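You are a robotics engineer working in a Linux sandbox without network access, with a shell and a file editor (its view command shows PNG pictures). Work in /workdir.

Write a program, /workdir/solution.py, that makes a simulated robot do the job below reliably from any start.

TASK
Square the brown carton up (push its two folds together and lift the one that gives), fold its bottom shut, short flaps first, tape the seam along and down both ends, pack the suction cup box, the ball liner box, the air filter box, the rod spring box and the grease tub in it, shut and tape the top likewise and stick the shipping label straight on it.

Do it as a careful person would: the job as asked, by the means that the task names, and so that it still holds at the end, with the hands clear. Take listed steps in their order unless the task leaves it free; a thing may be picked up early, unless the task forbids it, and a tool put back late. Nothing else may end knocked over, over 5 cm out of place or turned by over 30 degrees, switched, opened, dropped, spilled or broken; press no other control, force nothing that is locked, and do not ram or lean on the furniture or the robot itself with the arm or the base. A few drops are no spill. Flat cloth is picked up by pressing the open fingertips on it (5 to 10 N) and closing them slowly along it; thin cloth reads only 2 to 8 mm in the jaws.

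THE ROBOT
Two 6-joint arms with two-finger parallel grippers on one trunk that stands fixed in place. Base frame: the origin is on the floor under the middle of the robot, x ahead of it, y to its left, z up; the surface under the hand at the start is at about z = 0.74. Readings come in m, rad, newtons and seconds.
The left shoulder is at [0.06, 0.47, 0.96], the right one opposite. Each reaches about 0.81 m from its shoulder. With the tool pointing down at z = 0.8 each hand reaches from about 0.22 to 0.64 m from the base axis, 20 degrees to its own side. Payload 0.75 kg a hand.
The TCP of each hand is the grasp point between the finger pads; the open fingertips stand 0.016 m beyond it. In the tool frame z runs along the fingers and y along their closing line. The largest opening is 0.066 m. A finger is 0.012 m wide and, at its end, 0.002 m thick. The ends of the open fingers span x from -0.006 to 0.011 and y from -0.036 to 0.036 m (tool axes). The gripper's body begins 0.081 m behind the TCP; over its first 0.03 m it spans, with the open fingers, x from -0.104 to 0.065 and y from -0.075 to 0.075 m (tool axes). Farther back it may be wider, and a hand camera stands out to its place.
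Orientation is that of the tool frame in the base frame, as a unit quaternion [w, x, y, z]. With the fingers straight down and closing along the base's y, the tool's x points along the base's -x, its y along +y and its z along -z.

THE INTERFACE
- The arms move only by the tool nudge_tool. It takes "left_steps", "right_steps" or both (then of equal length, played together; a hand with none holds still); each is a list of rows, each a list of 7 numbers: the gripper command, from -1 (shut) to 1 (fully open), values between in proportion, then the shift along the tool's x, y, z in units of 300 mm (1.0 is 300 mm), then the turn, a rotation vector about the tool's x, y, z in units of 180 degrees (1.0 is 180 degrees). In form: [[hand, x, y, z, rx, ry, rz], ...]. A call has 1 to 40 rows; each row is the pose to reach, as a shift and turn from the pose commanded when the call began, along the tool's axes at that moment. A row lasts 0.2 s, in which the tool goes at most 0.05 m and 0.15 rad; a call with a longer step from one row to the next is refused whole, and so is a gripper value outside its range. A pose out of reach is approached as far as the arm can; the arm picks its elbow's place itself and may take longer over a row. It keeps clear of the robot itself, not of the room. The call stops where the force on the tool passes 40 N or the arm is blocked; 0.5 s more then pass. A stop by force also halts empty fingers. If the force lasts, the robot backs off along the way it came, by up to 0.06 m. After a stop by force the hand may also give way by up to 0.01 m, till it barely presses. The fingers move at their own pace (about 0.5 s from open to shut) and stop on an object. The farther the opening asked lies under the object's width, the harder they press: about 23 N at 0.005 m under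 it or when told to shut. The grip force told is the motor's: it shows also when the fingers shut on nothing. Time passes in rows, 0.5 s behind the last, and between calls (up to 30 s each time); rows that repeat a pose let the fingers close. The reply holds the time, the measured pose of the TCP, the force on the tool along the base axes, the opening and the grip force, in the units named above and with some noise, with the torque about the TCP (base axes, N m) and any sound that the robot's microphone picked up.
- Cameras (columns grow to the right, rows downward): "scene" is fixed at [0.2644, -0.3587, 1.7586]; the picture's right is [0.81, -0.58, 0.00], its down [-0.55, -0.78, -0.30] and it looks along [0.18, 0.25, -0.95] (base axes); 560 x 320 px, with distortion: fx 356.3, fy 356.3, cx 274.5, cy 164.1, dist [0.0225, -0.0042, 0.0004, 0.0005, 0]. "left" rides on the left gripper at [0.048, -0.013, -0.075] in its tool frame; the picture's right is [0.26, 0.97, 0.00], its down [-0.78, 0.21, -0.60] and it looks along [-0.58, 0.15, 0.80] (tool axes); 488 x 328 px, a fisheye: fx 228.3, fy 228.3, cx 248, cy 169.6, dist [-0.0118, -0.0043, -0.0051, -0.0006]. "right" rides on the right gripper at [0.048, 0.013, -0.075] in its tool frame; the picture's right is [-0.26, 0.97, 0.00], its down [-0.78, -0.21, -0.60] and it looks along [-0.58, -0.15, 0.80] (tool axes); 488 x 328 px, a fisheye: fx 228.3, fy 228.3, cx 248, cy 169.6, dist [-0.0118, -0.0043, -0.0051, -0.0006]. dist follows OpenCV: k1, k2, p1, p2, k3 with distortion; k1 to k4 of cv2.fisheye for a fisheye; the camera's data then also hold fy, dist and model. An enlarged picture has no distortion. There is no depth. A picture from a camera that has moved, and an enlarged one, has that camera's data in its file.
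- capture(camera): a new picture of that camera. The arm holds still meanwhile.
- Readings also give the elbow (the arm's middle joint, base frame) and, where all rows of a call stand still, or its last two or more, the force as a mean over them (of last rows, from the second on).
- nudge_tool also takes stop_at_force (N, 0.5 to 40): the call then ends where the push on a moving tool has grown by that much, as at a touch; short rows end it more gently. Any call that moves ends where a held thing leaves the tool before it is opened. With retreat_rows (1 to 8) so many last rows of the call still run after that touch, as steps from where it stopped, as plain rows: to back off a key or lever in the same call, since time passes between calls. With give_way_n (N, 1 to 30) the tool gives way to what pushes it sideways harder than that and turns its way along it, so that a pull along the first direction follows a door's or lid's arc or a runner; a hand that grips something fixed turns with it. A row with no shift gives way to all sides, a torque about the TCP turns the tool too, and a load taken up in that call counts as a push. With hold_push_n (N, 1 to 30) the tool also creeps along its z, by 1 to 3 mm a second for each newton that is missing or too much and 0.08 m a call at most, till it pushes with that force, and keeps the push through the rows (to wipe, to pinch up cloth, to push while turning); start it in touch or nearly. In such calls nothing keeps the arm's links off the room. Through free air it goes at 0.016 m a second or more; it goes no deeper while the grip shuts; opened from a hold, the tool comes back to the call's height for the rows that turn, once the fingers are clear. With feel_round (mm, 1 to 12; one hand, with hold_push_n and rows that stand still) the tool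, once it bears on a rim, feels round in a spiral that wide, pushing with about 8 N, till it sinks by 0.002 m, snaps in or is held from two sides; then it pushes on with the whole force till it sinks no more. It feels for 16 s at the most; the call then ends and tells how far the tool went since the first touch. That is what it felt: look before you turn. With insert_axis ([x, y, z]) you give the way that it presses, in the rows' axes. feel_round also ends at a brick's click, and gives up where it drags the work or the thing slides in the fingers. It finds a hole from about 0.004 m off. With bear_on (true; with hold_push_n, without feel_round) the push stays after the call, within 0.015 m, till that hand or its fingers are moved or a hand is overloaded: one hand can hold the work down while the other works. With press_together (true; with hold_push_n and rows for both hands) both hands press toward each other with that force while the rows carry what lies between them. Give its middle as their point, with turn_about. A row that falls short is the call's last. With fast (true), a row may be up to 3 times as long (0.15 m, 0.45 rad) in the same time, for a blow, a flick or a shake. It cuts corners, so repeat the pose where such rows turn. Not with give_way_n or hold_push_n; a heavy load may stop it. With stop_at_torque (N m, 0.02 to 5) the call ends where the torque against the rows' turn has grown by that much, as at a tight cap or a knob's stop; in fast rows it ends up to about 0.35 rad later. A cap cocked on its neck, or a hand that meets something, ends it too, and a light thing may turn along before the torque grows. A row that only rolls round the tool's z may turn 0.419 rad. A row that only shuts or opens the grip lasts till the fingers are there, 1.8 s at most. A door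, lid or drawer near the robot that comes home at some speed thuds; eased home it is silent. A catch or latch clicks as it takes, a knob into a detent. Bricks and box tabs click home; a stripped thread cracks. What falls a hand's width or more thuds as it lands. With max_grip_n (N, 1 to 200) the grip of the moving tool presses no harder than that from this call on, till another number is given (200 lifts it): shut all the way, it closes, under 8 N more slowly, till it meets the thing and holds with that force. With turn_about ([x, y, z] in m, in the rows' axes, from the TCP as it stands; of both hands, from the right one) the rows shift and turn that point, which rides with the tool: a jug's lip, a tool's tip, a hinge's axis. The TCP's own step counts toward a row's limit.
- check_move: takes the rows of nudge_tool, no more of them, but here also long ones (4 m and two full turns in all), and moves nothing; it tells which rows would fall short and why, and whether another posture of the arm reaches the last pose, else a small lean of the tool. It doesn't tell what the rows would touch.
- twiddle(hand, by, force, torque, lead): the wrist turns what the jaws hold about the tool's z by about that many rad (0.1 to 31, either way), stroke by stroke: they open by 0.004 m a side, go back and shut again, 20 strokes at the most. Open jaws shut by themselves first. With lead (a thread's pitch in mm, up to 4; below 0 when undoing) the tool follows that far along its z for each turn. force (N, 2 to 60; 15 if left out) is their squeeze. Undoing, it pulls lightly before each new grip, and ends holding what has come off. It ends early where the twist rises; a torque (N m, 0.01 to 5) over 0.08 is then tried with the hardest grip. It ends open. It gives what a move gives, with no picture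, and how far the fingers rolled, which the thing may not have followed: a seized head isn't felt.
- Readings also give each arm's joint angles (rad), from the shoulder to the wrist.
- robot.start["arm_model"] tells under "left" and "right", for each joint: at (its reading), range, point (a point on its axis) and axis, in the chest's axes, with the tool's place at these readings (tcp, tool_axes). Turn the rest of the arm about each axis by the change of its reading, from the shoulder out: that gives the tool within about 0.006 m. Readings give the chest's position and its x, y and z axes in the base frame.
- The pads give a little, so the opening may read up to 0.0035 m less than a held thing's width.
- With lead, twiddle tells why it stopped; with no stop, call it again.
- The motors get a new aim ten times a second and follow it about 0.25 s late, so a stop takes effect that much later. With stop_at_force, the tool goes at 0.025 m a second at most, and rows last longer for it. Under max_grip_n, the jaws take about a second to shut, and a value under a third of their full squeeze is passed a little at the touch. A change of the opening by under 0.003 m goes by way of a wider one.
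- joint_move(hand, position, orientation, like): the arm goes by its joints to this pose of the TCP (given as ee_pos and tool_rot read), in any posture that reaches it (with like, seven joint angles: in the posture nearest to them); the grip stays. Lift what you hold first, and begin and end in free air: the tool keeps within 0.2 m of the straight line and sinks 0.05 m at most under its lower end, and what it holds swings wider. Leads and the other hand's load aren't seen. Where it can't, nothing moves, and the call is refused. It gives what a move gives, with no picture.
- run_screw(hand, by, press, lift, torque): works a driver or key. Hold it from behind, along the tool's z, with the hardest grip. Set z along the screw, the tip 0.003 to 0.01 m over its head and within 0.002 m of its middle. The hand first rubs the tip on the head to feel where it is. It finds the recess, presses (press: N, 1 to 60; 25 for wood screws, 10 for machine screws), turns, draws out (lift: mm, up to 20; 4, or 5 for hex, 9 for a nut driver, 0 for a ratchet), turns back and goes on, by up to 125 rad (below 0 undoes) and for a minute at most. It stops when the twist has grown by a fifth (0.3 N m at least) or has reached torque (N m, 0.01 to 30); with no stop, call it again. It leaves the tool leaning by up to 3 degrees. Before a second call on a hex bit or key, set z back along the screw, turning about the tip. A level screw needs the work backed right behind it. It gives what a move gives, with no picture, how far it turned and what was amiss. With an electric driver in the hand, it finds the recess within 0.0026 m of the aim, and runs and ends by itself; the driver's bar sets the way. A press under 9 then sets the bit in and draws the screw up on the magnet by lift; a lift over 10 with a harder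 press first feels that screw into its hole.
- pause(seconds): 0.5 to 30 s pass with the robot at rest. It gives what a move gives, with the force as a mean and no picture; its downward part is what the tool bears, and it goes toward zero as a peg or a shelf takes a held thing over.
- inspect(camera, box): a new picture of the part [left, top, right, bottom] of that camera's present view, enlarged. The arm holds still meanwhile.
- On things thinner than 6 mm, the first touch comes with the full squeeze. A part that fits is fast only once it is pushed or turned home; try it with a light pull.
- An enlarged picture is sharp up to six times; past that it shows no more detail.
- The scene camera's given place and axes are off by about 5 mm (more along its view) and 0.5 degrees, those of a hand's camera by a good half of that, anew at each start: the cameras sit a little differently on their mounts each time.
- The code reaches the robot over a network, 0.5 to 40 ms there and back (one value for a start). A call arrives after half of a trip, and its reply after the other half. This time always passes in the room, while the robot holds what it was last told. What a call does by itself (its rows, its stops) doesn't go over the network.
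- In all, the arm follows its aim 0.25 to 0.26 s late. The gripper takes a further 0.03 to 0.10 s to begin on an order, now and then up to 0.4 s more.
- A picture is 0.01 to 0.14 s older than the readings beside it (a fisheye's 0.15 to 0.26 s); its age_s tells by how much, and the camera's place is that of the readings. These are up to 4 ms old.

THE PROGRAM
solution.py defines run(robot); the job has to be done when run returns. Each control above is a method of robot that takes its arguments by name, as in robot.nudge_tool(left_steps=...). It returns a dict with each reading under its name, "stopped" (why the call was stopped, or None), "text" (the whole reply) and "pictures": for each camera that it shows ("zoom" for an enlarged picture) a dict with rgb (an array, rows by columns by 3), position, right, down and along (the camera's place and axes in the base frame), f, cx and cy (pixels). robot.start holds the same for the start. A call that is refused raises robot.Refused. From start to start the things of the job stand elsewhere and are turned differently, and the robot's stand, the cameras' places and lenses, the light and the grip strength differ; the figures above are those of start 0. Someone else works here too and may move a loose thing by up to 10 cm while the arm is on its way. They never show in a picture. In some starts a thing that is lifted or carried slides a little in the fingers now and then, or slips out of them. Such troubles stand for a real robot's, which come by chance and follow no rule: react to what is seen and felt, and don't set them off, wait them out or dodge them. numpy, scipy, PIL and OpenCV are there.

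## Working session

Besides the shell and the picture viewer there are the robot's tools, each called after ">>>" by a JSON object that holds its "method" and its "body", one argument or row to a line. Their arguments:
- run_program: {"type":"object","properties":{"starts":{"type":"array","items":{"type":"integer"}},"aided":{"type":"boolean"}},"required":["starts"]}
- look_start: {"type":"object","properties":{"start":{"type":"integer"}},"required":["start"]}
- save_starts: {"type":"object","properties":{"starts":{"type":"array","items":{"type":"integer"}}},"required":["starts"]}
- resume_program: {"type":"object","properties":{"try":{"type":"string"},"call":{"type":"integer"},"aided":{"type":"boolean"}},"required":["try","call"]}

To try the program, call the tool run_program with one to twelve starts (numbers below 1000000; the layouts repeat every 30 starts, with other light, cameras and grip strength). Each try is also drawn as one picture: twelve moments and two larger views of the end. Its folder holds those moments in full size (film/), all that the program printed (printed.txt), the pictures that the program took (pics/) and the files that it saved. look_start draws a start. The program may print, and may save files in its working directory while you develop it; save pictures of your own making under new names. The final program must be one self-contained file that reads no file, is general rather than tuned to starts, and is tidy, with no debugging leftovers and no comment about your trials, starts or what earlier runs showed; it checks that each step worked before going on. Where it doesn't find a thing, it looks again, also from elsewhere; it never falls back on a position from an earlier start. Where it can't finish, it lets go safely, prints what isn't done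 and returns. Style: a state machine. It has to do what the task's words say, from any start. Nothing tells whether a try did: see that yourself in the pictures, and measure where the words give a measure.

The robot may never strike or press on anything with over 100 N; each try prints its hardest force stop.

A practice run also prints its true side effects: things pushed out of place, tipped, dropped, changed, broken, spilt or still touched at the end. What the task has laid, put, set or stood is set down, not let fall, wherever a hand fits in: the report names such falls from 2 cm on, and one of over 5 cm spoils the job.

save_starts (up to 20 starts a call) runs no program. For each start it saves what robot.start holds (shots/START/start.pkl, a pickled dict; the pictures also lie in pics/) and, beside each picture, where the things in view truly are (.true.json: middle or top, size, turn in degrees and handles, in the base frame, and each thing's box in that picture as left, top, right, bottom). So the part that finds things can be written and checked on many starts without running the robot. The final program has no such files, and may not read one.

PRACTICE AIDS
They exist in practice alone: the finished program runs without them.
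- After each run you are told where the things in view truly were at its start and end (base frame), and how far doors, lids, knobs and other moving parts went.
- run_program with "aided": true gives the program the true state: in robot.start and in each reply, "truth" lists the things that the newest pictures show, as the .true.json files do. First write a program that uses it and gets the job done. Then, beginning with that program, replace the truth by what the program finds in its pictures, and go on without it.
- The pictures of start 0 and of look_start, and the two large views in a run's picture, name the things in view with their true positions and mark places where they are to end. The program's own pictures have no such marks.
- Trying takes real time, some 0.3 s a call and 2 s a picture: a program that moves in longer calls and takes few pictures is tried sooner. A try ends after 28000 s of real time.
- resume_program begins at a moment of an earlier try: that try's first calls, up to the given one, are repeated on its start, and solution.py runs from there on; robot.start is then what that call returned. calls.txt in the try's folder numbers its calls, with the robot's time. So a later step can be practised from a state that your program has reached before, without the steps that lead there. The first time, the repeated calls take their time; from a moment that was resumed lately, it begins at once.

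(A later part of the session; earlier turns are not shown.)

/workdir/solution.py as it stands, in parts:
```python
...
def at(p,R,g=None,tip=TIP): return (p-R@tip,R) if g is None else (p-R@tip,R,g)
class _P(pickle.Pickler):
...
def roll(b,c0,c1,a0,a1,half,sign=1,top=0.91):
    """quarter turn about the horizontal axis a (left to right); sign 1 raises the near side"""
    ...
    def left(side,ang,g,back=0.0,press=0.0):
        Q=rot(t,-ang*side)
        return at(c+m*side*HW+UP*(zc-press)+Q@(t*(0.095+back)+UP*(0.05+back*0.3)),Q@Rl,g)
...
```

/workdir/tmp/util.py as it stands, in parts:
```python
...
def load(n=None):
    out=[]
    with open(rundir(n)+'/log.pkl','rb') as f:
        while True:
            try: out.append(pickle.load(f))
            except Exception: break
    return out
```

```bash
mkdir -p /workdir/f; cd /workdir; cat > f/a_geometry.py <<'E'
"""Square up a flat carton, fold and tape its bottom, pack it, shut and tape its top, and label it.

Lengths are in metres and angles in degrees (joint angles in radians), all in the robot's base frame.
A pose is (position, axes); a key is a pose that may carry a grip opening as its third member.
"""
import itertools
import math
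from collections import namedtuple

import cv2
import numpy as np
from scipy.optimize import least_squares, minimize
from scipy.spatial.transform import Rotation


class Trouble(Exception):
    """A step could not be carried out as planned."""


# ---------------------------------------------------------------- geometry

def V(*values):
    return np.array(values, float)


AHEAD, LEFT, UP = np.eye(3)
FLAT = V(1, 1, 0)
TABLE = 0.74


def norm(v):
    return math.sqrt(v @ v)


def unit(v):
    return v / norm(v)


def cosd(angle):
    return math.cos(math.radians(angle))


def sind(angle):
    return math.sin(math.radians(angle))


def cross(a, b):
    return V(a[1] * b[2] - a[2] * b[1], a[2] * b[0] - a[0] * b[2], a[0] * b[1] - a[1] * b[0])


def rmat(vector):
    return cv2.Rodrigues(np.asarray(vector, float))[0]


def rvec(R):
    return Rotation.from_matrix(R).as_rotvec()


def rot(axis, angle):
    return rmat(unit(axis) * math.radians(angle))


def rotz(angle):
    return rot(UP, angle)


def heading(angle):
    return V(cosd(angle), sind(angle), 0)


def bearing(v):
    return math.degrees(math.atan2(v[1], v[0]))


def wrap(angle, period=360):
    return (angle + period / 2) % period - period / 2


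def frame(z, x):
    """Axes with the given z, and with x as near to the given direction as it can be."""
    y = unit(cross(z, x))
    return np.column_stack([cross(y, unit(z)), y, unit(z)])


def leaning(toward, angle, x):
    """Axes of a tool that points down while its body leans toward a level direction."""
    return frame(-UP * cosd(angle) - unit(toward) * sind(angle), x)


def raised(key, height):
    return (key[0] + UP * height, *key[1:])


Box = namedtuple('Box', 'centre axes half')
CORNERS = np.array(list(itertools.product((-1., 1.), repeat=3)))


def block(x, y, z, scale=1.0):
    """A box that spans these ranges."""
    ends = np.array([x, y, z], float) * scale
    return Box(ends.mean(1), np.eye(3), np.abs(ends[:, 1] - ends[:, 0]) / 2)


def placed(boxes, p, R):
    return [Box(p + R @ b.centre, R @ b.axes, b.half) for b in boxes]


def corners(box):
    return box.centre + (CORNERS * box.half) @ box.axes.T


def skin(box, step):
    """Points all over the faces of a box."""
    grid = np.stack(np.meshgrid(*[np.linspace(-h, h, int(2 * h / step) + 2) for h in box.half], indexing='ij'), -1)
    outer = np.ones(grid.shape[:3], bool)
    outer[1:-1, 1:-1, 1:-1] = False
    return box.centre + grid[outer] @ box.axes.T


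class Solids:
    """Boxes against which many points or lines of sight are tested at once."""

    def __init__(self, boxes):
        self.centre, self.axes, self.half = (np.array(part) for part in zip(*boxes))

    def gap(self, points):
        """The least distance from the points to any box; below zero inside one."""
        middle = points.mean(0)
        spread = np.linalg.norm(points - middle, axis=1).max()
        rough = (np.abs((middle - self.centre)[:, None] @ self.axes)[:, 0] - self.half).max(1)
        near = rough <= max(rough.min(), spread + 0.05)
        out = np.abs((points - self.centre[near, None]) @ self.axes[near]) - self.half[near, None]
        return float((np.linalg.norm(np.maximum(out, 0), axis=2) + np.minimum(out.max(2), 0)).min())

    def hide(self, points, eye, margin=0.0):
        """For each point, whether a box stands between it and the eye."""
        start = (points - self.centre[:, None]) @ self.axes
        way = (eye - points) @ self.axes + 1e-12
        reach = np.sign(way) * (self.half + margin)[:, None]
        enter, leave = ((-reach - start) / way).max(2), ((reach - start) / way).min(2)
        return ((leave > np.maximum(enter, 0)) & (enter < 1)).any(0)
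E
cat > f/b_arms.py <<'E'


# ---------------------------------------------------------------- the arms

HANDS = ('left', 'right')
OTHER = {'left': 'right', 'right': 'left'}
OPEN = 0.066
TIP = V(0.004, 0, 0.016)                                # the fingertips in the tool frame
SAG = V(0, 0.003, 0.003, 0.015, 0.015, 0.03)            # rad that a joint yields to 1 N m
STICK = V(0.003, 0.010, 0.006, 0.0015, 0.0015, 0.004)   # rad that a joint loses to friction
PALM = [block(*spans, scale=0.001) for spans in (
    ((-19, 19), (-75, 75), (-81, -100)), ((19, 62), (-26, 26), (-70, -92)), ((-115, -60), (-25, 25), (-92, -140)),
    ((-60, -19), (-15, 15), (-85, -115)), ((-30, 30), (-32, 32), (-100, -230)))]
PALM_POINTS = np.vstack([skin(box, step) for box, step in zip(PALM, (0.015, 0.015, 0.018, 0.02, 0.035))])
FINGER_POINTS = np.vstack([[V(x, y, 16 - 61 * s) / 1000 for s in np.linspace(0, 1, 8)
                            for x in np.linspace(-20 * s, 8 + 21 * s, 3) for y in (6 * s, 2 + 22 * s)],
                           skin(block((-20, 29), (6, 24), (-45, -81), 0.001), 0.02)])
LINK_POINTS = 0.036 * np.vstack([np.eye(3), -np.eye(3), CORNERS / math.sqrt(3)])
PLATFORM = block((-0.4, 0.19), (-0.6, 0.6), (0, 0.83))


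def tip_at(point, R, opening=None, tip=TIP):
    """The key that puts the fingertips on a point."""
    return (point - R @ tip, R) if opening is None else (point - R @ tip, R, opening)


def hand_points(p, R, opening):
    finger = FINGER_POINTS + LEFT * opening / 2
    return p + np.vstack([PALM_POINTS, finger, finger * V(1, -1, 1)]) @ R.T


class Kinematics:
    """A waist, a shoulder, an elbow and a spherical wrist."""
    JOINTS = [0, 1, 3, 4, 5, 6]

    def __init__(self, model, chest):
        at, points, self.limits = (np.array(model[key])[self.JOINTS] for key in ('at', 'point', 'range'))
        mirror = model['axis'][0][2]
        self.sign = V(mirror, 1, 1, mirror, 1, mirror)
        self.shoulder = points[1] + chest
        self.upper = (rmat(UP * mirror * at[0]) @ rmat(LEFT * at[1])).T @ (points[2] - points[1]) * V(1, 0, 1)
        self.fore, self.hand = norm(points[4] - points[2]), norm(model['tcp'] - points[4])

    def chain(self, q):
        """The tool's pose, a point on each joint's axis, and the axes."""
        q = q * self.sign
        waist = rmat(UP * q[0])
        elbow = self.shoulder + waist @ rmat(LEFT * q[1]) @ self.upper
        fore = waist @ rmat(LEFT * (q[1] + q[2]))
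        wrist = elbow + self.fore * fore[:, 2]
        bent = fore @ rmat(UP * q[3]) @ rmat(LEFT * q[4])
        R = bent @ rmat(UP * q[5])
        points = np.array([self.shoulder, self.shoulder, elbow, (elbow + 2 * wrist) / 3, wrist, wrist + 0.105 * R[:, 2]])
        axes = np.array([UP, waist[:, 1], waist[:, 1], fore[:, 2], bent[:, 1], R[:, 2]]) * self.sign[:, None]
        return wrist + self.hand * R[:, 2], R, points, axes

    def pose(self, q):
        return self.chain(q)[:2]

    def postures(self, p, R):
        """The postures with the elbow up that reach a pose: one for each way that the wrist can bend."""
        w = p - self.hand * R[:, 2] - self.shoulder
        upper, offset = norm(self.upper), math.atan2(self.upper[0], self.upper[2])
        c = (w @ w - upper ** 2 - self.fore ** 2) / (2 * upper * self.fore)
        if abs(c) > 0.975:
            return []
        waist, elbow = math.atan2(w[1], w[0]), math.acos(c) + offset
        lift = math.acos(w[2] / norm(w)) - math.atan2(self.fore * math.sqrt(1 - c * c), upper + self.fore * c) - offset
        M = (rmat(UP * waist) @ rmat(LEFT * (lift + elbow))).T @ R
        bend = math.acos(min(1, max(-1, M[2, 2])))
        found = [self.sign * V(waist, lift, elbow, math.atan2(s * M[1, 2], s * M[0, 2]), s * bend,
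                               math.atan2(s * M[2, 1], -s * M[2, 0])) for s in (1, -1)]
        return [q for q in found if self.slack(q) > 0]

    def slack(self, q):
        """How far the posture is from the nearest joint limit."""
        return min((q - self.limits[:, 0]).min(), (self.limits[:, 1] - q).min()) - 0.06

    def nearest(self, p, R, q):
        return min(self.postures(p, R), key=lambda other: np.abs(other - q).sum(), default=None)

    def gravity(self, q):
        p, R, points, axes = self.chain(q)
        masses = ((0.8, 0.3 * points[1] + 0.7 * points[2]), (0.33, 0.45 * points[2] + 0.55 * points[3]),
                  (0.4, (points[3] + points[4]) / 2), (0.1, (points[4] + points[5]) / 2),
                  (0.55, p - R @ V(0.008, 0, 0.115)))
        torque = np.zeros(6)
        for n, (mass, centre) in enumerate(masses, 2):
            lever = centre - points[:n]
            torque[:n] += 9.81 * mass * (lever[:, 0] * axes[:n, 1] - lever[:, 1] * axes[:n, 0])
        return torque


class Arm:
    """One arm: its readings, the errors of its joints, and what it was last told."""

    def __init__(self, name, start):
        self.name = name
        self.kin = Kinematics(start['arm_model'][name], V(*start['chest position']))
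        self.offsets = np.zeros(6)      # true joint angles less the readings
        self.load = []                  # boxes that it carries, in the tool frame
        self.read(start)
        self.give_up_aim(sagging=True)
        self.opening = self.width

    def read(self, reply):
        name = self.name
        self.read_pose = V(*reply[name + '_ee_pos']), Rotation.from_quat(np.roll(reply[name + '_tool_rot'], -1)).as_matrix()
        self.angles = V(*reply[name + '_joint angles'])[Kinematics.JOINTS]
        self.width, self.force = reply[name + '_grip_width'], V(*reply[name + '_force'])

    def give_up_aim(self, sagging=False):
        """Take the present posture as the aim, as the robot does when a move ends early."""
        self.stick, self.trim = np.zeros(6), np.zeros(6)
        self.aim = self.angles + self.offsets
        self.told = self.command(self.aim) if sagging else self.read_pose

    def command(self, q):
        """The pose to ask for, so that the soft joints come to rest in the true posture q."""
        q = q - self.offsets
        return self.kin.pose(q - SAG * self.kin.gravity(q) + self.stick + self.trim)

    @property
    def pose(self):
        (p, R), (p0, R0), (p1, R1) = self.read_pose, self.kin.pose(self.angles), self.kin.pose(self.angles + self.offsets)
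        return p + p1 - p0, R1 @ R0.T @ R

    @property
    def goal(self):
        return self.kin.pose(self.aim)

    @property
    def tip(self):
        p, R = self.pose
        return p + R @ TIP

    @property
    def lag(self):
        """How far the tool is held off its goal."""
        return self.pose[0] - self.goal[0]

    def points(self, q, opening=None):
        """Points on the hand, the forearm and the load in a posture."""
        p, R, joints, _ = self.kin.chain(q)
        parts = [hand_points(p, R, self.opening if opening is None else opening)]
        parts += [joints[2] + (joints[4] - joints[2]) * share + LINK_POINTS for share in np.linspace(0, 1, 6)]
        return np.vstack(parts + [p + skin(box, 0.03) @ R.T for box in self.load])

    def boxes(self, q=None):
        p, R, joints, axes = self.kin.chain(self.aim if q is None else q)
        fingers = [block(x, (s * self.width / 2, s * (self.width / 2 + thick)), z) for s in (1, -1)
                   for x, thick, z in (((-0.01, 0.018), 0.012, (-0.015, 0.016)), ((-0.02, 0.029), 0.024, (-0.081, -0.015)))]
        links = [Box((a + b) / 2, frame(b - a, axes[1]), V(width, 0.035, norm(b - a) / 2 + 0.03))
                 for a, b, width in ((joints[1], joints[2], 0.055), (joints[2], joints[4], 0.04))]
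        return placed(PALM + fingers + self.load, p, R) + links

    def follow(self, keys, q, step=0.25):
        """The postures along keys from the posture q on, or None where the arm cannot follow them."""
        way = []
        for p, R, *_ in keys:
            p0, R0 = self.kin.pose(q)
            turn = rvec(R @ R0.T)
            count = math.ceil(max(norm(p - p0) / 0.2, norm(turn), 1e-6) / step)
            for share in np.arange(1, count + 1) / count:
                last, q = q, self.kin.nearest(p0 + share * (p - p0), rmat(share * turn) @ R0, q)
                if q is None or np.abs(q - last).max() > 1.0:
                    return None
            way.append(q)
        return way


class Arms:
    """Both arms, moved in true coordinates."""

    def __init__(self, robot):
        self.robot = robot
        self.left, self.right = Arm('left', robot.start), Arm('right', robot.start)
        self.heard = []

    def __getitem__(self, hand):
        return getattr(self, hand)

    def call(self, hands, control, **arguments):
        """Run a control of the robot; a move that ends early is a Trouble."""
        try:
            reply = getattr(self.robot, control)(**arguments)
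        except self.robot.Refused as refusal:
            raise Trouble(f'{control} was refused: {refusal}') from refusal
        self.left.read(reply)
        self.right.read(reply)
        lines = reply['text'].split('\n')
        self.heard += [sound for line in lines if line.startswith('heard: ') for sound in line[7:].split(', ')]
        short = [line for line in lines if 'out of reach' in line]
        if reply['stopped'] or short:
            for hand in hands:
                self[hand].give_up_aim(sagging=not reply['stopped'])
            raise Trouble(reply['stopped'] or short[0])

    def move(self, speed=0.12, turn=0.6, hold=0, **ways):
        """Move one hand or both through keys along straight lines; they pass their n-th keys together."""
        ways = {hand: [way] if isinstance(way, tuple) else list(way) for hand, way in ways.items()}
        count = max(map(len, ways.values()))
        for hand, way in ways.items():
            keys = [(*self[hand].goal, self[hand].opening)]
            for key in way + way[-1:] * (count - len(way)):
                keys.append((*key, keys[-1][2])[:3])
            ways[hand] = keys
        spans = [max(max(norm(way[n + 1][0] - way[n][0]) / speed, norm(rvec(way[n + 1][1] @ way[n][1].T)) / turn, 1e-3)
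                     for way in ways.values()) for n in range(count)]
        times = np.r_[0, np.cumsum(spans)]
        ticks = math.ceil(times[-1] / 0.2)
        phases = np.interp(np.r_[np.arange(1, ticks + 1) / ticks, np.ones(hold)] * times[-1], times, np.arange(count + 1))
        plans = {hand: self.plan(self[hand], way, phases) for hand, way in ways.items()}
        for first in range(0, len(phases), 40):
            rows = {}
            for hand, plan in plans.items():
                arm, part = self[hand], plan[first:first + 40]
                p0, R0 = arm.told
                rows[hand + '_steps'] = [[min(1.0, 2 * opening / OPEN - 1), *((p - p0) @ R0 / 0.3).tolist(),
                                          *(rvec(R0.T @ R) / math.pi).tolist()] for (p, R), opening, _ in part]
            for hand, plan in plans.items():
                self[hand].opening = plan[first:first + 40][-1][1]
            self.call(plans, 'nudge_tool', **rows)
            for hand, plan in plans.items():
                self[hand].told, _, self[hand].aim = plan[first:first + 40][-1]

    @staticmethod
    def plan(arm, keys, phases):
        """For each row: the pose to ask for, the opening and the true posture."""
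        q, rows = arm.aim, []
        for phase in phases:
            n = min(len(keys) - 2, max(0, math.ceil(phase - 1e-9) - 1))
            (p0, R0, _), (p1, R1, opening), share = keys[n], keys[n + 1], phase - n
            last, q = q, arm.kin.nearest(p0 + share * (p1 - p0), rmat(share * rvec(R1 @ R0.T)) @ R0, q)
            if q is None or np.abs(q - last).max() > 0.9:
                raise Trouble(f'the {arm.name} hand cannot reach {p1.round(3)}')
            arm.stick = np.clip(arm.stick + 2 * (q - last), -STICK, STICK)
            rows.append((arm.command(q), float(opening), q))
        return rows

    def grip(self, hand, opening, rows=4):
        self.move(**{hand: (*self[hand].goal, opening)}, hold=rows - 1)

    def settle(self, *hands):
        """Take out what the hands lag in free air."""
        for arm in map(self.__getitem__, hands):
            arm.trim = arm.trim + arm.aim - arm.angles - arm.offsets
        self.move(**{hand: self[hand].goal for hand in hands}, hold=1)

    def swing(self, hand, posture):
        """Go to a posture along the straight line between the joint angles."""
        arm = self[hand]
        start = arm.aim
        count = math.ceil(np.abs(posture - start).max() / 1.5 + 1e-9)
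        for n in range(1, count + 1):
            q = start + (posture - start) * n / count
            if n < count and abs(q[4]) < 0.25:
                q[4] = math.copysign(0.25, posture[4])
            arm.stick, arm.trim = STICK * np.sign(q - arm.aim), np.zeros(6)
            p, R = arm.command(q)
            self.call([hand], 'joint_move', hand=hand, position=p.tolist(), like=np.insert(q - arm.offsets, 2, 0).tolist(),
                      orientation=np.roll(Rotation.from_matrix(R).as_quat(), 1).tolist())
            arm.told, arm.aim = (p, R), q

    def glide(self, hand, posture):
        """The same at a gentle pace, with the wrist bent as it is."""
        arm = self[hand]
        count = math.ceil(np.abs(posture - arm.aim).max() / 0.12 + 1e-9)
        self.move(**{hand: [arm.kin.pose(q) for q in np.linspace(arm.aim, posture, count + 1)[1:]]}, speed=0.15, turn=0.5)

    def route(self, hand, posture, obstacles):
        """Postures that lead to this one clear of the obstacles and of the other arm."""
        arm = self[hand]
        solids = Solids(obstacles + self[OTHER[hand]].boxes())
        ends = [(q, solids.gap(arm.points(q))) for q in (arm.aim, posture)]

        def clear(q):
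            wanted = min([0.03] + [gap - 0.003 + 0.04 * np.abs(q - end).max() for end, gap in ends])
            return arm.kin.slack(q) > 0 and solids.gap(arm.points(q)) > wanted

        def open_line(a, b):
            return all(map(clear, np.linspace(a, b, int(np.abs(a - b).max() / 0.05) + 2)[1:]))

        lifts = [V(0, -lift, 0, 0, 0, 0) for lift in (0, 0.15, 0.3, 0.5, 0.75, 1.0)]
        starts = [arm.aim + lift for lift in lifts if open_line(arm.aim, arm.aim + lift)]
        goals = [posture + lift for lift in lifts if open_line(posture, posture + lift)]
        ways = sorted(([a, b] for a in starts for b in goals), key=lambda way: -way[0][1] - way[1][1])
        chance = np.random.default_rng(0)
        ways += [[a, (a + b) / 2 + chance.normal(0, V(0.4, 0.4, 0.4, 0.6, 0.5, 0.6)), b] for a, b in ways[:8] * 25]
        for way in ways:
            if all(map(clear, way)) and all(map(open_line, way, way[1:])):
                way = [arm.aim] + way + [posture]
                return [b for a, b in zip(way, way[1:]) if np.abs(a - b).max() > 1e-6]
        raise Trouble(f'there is no free way for the {hand} hand')
E
cat > f/z_dev.py <<'E'


# ---------------------------------------------------------------- development only
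import pickle, os, sys, glob, builtins, time
np.set_printoptions(precision=4, suppress=True, linewidth=200)
class Rec:
    def __init__(s, robot):
        s._r = robot; s.start = robot.start; s.Refused = robot.Refused; s.n = 0; s.last = robot.start
        s.f = open('log.pkl', 'wb'); pickle.dump(('start', {}, robot.start), s.f); s.f.flush()
    def __getattr__(s, name):
        def call(**k):
            s.n += 1
            s.last = r = getattr(s._r, name)(**k)
            pickle.dump((name, k, r), s.f); s.f.flush()
            return r
        return call
def quiet(): sys.stdout = open('out.txt', 'w', buffering=1)
E
cat > dev/c1.py <<'E'
def run(robot):
    quiet(); t0=time.time(); print('wall',t0); R=Rec(robot); A=Arms(R)
    cam=R.start['pictures']['scene']; eye=cam['position']
    obst=[PLATFORM,block((0.2,1),(-1,1),(0,0.82)),block((0,1),(-0.9,-0.66),(0,2)),block((0.66,1),(-0.5,0.1),(0,0.86)),block((0.76,1),(-0.5,0.1),(0,1.0))]
    def go(h,q,ob=obst):
        for w in A.route(h,q,ob): A.swing(h,w)
    def post(h,p,Rm): return max(A[h].kin.postures(p,Rm),key=lambda q:q[4])
    park={'left':post('left',V(0.25,0.62,1.0),leaning(AHEAD,0,-heading(40))),'right':post('right',V(0.22,-0.47,1.08),leaning(AHEAD,-10,-AHEAD))}
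    for h in HANDS: go(h,park[h])
    def zoom(P,half):
        d=P-eye; u=cam['cx']+cam['f']*(d@cam['right'])/(d@cam['along']); v=cam['cy']+cam['f']*(d@cam['down'])/(d@cam['along']); half=half*cam['f']/norm(d)
        return R.inspect(camera='scene',box=[int(max(0,u-half*1.75)),int(max(0,v-half)),int(min(560,u+half*1.75)),int(min(320,v+half))])
    th={t['name']:t for t in R.capture(camera='scene')['truth']}
    for P,hf in ((V(0.42,-0.2,0.75),0.25),(V(0.42,0.12,0.76),0.17),(V(0.62,0.12,0.8),0.1),(V(0.47,-0.48,0.78),0.17)):
        th.update({t['name']:t for t in zoom(P,hf)['truth']})
    things=[]
    for n,t in th.items():
        if t.get('size') and t.get('centre') and len(t['size'])==3 and 'leaflet' not in n:
            c=V(*t['centre']); hs=V(*t['size'])/2
            if n=='brown carton': c=c+heading(t['yaw'])*0.08; c[2]=0.746; hs=V(0.2,0.135,0.006)
            things.append(Box(c,rotz(t['yaw']),hs))
    things+=[block((0.28,0.66),(-0.66,-0.42),(0,0.80)),PLATFORM,block((0,1),(-0.9,-0.66),(0,2)),block((0.62,1),(-0.5,0.1),(0,0.80)),block((0.70,1),(-0.5,0.1),(0,0.9))]
    S=Solids(things); rng=np.random.default_rng(1)
    for h in HANDS:
        a=A[h]; poses=[]
        while len(poses)<10:
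            P=V(rng.uniform(0.33,0.55),rng.uniform(-0.15,0.12) if h=='left' else rng.uniform(-0.38,-0.02),rng.uniform(0.86,0.97))
            az=bearing(a.kin.shoulder-P)+rng.uniform(-80,80); Rm=leaning(heading(az),rng.uniform(35,70),heading(az))@rotz(rng.choice([0,180])+rng.uniform(-35,35))
            qs=a.kin.postures(*tip_at(P,Rm))
            if not qs: continue
            q=min(qs,key=lambda q:abs(q[3]))
            if a.kin.slack(q)<0.15 or abs(q[4])<0.25 or q[2]<0.6 or Solids(obst).gap(a.points(q))<0.03: continue
            tips=np.array([P+Rm@V(0,s*0.034,-z) for s in(1,-1) for z in (0,0.02)])
            if Solids(placed(PALM,*tip_at(P,Rm))+a.boxes(q)[-2:]).hide(tips,eye,0.012).any(): continue
            poses.append((q,P))
        while poses:
            poses.sort(key=lambda x:-np.abs(x[0]-a.aim).sum()); q,P=poses.pop()
            go(h,q); zoom(P,0.075); print(R.n,'pose',h,q)
            if len(poses)%3==0: R.capture(camera=h)
        A.grip(h,0,3); n=0
        while n<5:
            P=V(rng.uniform(0.36,0.6),rng.uniform(-0.1,0.2) if h=='left' else rng.uniform(-0.42,0.05),TABLE)
            az=bearing(a.kin.shoulder-P)+rng.uniform(-120,120); Rm=leaning(heading(az),rng.uniform(0,40),heading(az))@rotz(rng.uniform(-180,180))
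            qs=a.kin.postures(*tip_at(P+UP*0.1,Rm))
            if not qs: continue
            q=max(qs,key=lambda q:q[4]); w=a.follow([tip_at(P-UP*0.02,Rm)],q)
            if not w or min(a.kin.slack(q),a.kin.slack(w[0]))<0.1 or q[4]<0.35 or q[2]<0.6: continue
            if min(S.gap(hand_points(*tip_at(P+UP*z,Rm),0)) for z in (0,0.03,0.06))<0.022: continue
            n+=1
            try:
                go(h,q); A.move(**{h:tip_at(P+UP*0.025,Rm)})
                for d in np.arange(0.0,0.04,0.008):
                    A.move(**{h:tip_at(P-UP*d,Rm)},speed=0.03,hold=1); print(R.n,'touch',h,n,d,a.tip,a.lag*1000,a.force)
                    if a.lag[2]>0.008: break
                zoom(P,0.06)
            except Trouble as e: print(e)
            A.move(**{h:tip_at(P+UP*0.12,Rm)})
        A.grip(h,OPEN,3); go(h,park[h])
    print('wall',time.time(),time.time()-t0)
E
cat > dev/b.sh <<'E'
#!/bin/bash
# build the development solution.py from f/ plus the given files
cd /workdir; cat f/[a-y]_*.py f/z_dev.py "$@" > solution.py; python3 -m py_compile solution.py && echo built
E
chmod +x dev/b.sh; dev/b.sh dev/c1.py
cat > tmp/fake.py <<'E'
"""kinematic dry run with a perfect robot: python3 tmp/fake.py START"""
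import sys,pickle,os,json,copy
s=int(sys.argv[1]); os.makedirs('/workdir/tmp/dry',exist_ok=True); os.chdir('/workdir/tmp/dry')
G={'__name__':'x'}; exec(compile(open('/workdir/solution.py').read(),'/workdir/solution.py','exec'),G)
import numpy as np
from scipy.spatial.transform import Rotation as Ro
sys.path.insert(0,'/workdir/tmp'); from tr import things
st=pickle.load(open(f'/workdir/shots/{s}/start.pkl','rb'))
class Fake:
    start=st
    class Refused(Exception): pass
    def __init__(s):
        s.r=dict(st,truth=list(things(int(sys.argv[1])).values())); s.a={h:G['Arm'](h,st) for h in G['HANDS']}
    def set(s,h,p,R,like=None):
        a=s.a[h]; a.told=(p,R); q=a.kin.nearest(p,R,a.angles if like is None else like)
        if q is None: print('FAKE unreachable',h,p); return
        q=q+G['SAG']*a.kin.gravity(q); a.angles=q; p,R=a.kin.pose(q); p=p.copy(); p[2]=max(p[2],0.74-(R@G['TIP'])[2])
        s.r=dict(s.r); s.r[h+'_ee_pos']=p.tolist(); s.r[h+'_tool_rot']=np.roll(Ro.from_matrix(R).as_quat(),1).tolist(); s.r[h+'_joint angles']=np.insert(q,2,0).tolist()
    def joint_move(s,hand,position,orientation,like):
        s.set(hand,np.array(position),Ro.from_quat(np.roll(orientation,-1)).as_matrix(),np.delete(like,2)); return s.r
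    def nudge_tool(s,**k):
        for h in G['HANDS']:
            p0,R0=s.a[h].told; rows=np.array(k.get(h+'_steps',[]))
            if not len(rows): continue
            d=np.diff(np.vstack([np.zeros(7),rows]),axis=0)
            if np.linalg.norm(d[:,1:4],axis=1).max()*0.3>0.05: print('FAKE long row')
            for r in rows: s.set(h,p0+R0@r[1:4]*0.3,R0@G['rmat'](r[4:]*np.pi))
        return s.r
    def capture(s,**k): return s.r
    def inspect(s,**k): return s.r
G['quiet']=lambda:None
G['run'](Fake())
E
for s in 9 18; do timeout 300 python3 tmp/fake.py $s | tail -3; done
```

```text
built
144 touch right 5 0.0 [ 0.3714 -0.1476  0.74  ] [-1.2847 -1.1871  0.0696] [0.8 0.3 0.3]
145 touch right 5 0.008 [ 0.3731 -0.1463  0.74  ] [0.3143 0.1006 8.0322] [0.8 0.3 0.3]
wall 1798069293.1626222 2.5155272483825684
143 touch right 5 0.0 [ 0.5757 -0.1778  0.74  ] [0.1394 0.1603 0.0142] [-0.2  0.8  0.6]
144 touch right 5 0.008 [ 0.5756 -0.1779  0.74  ] [0.0846 0.1241 8.0146] [-0.2  0.8  0.6]
wall 1798069296.0678165 2.4071924686431885
```

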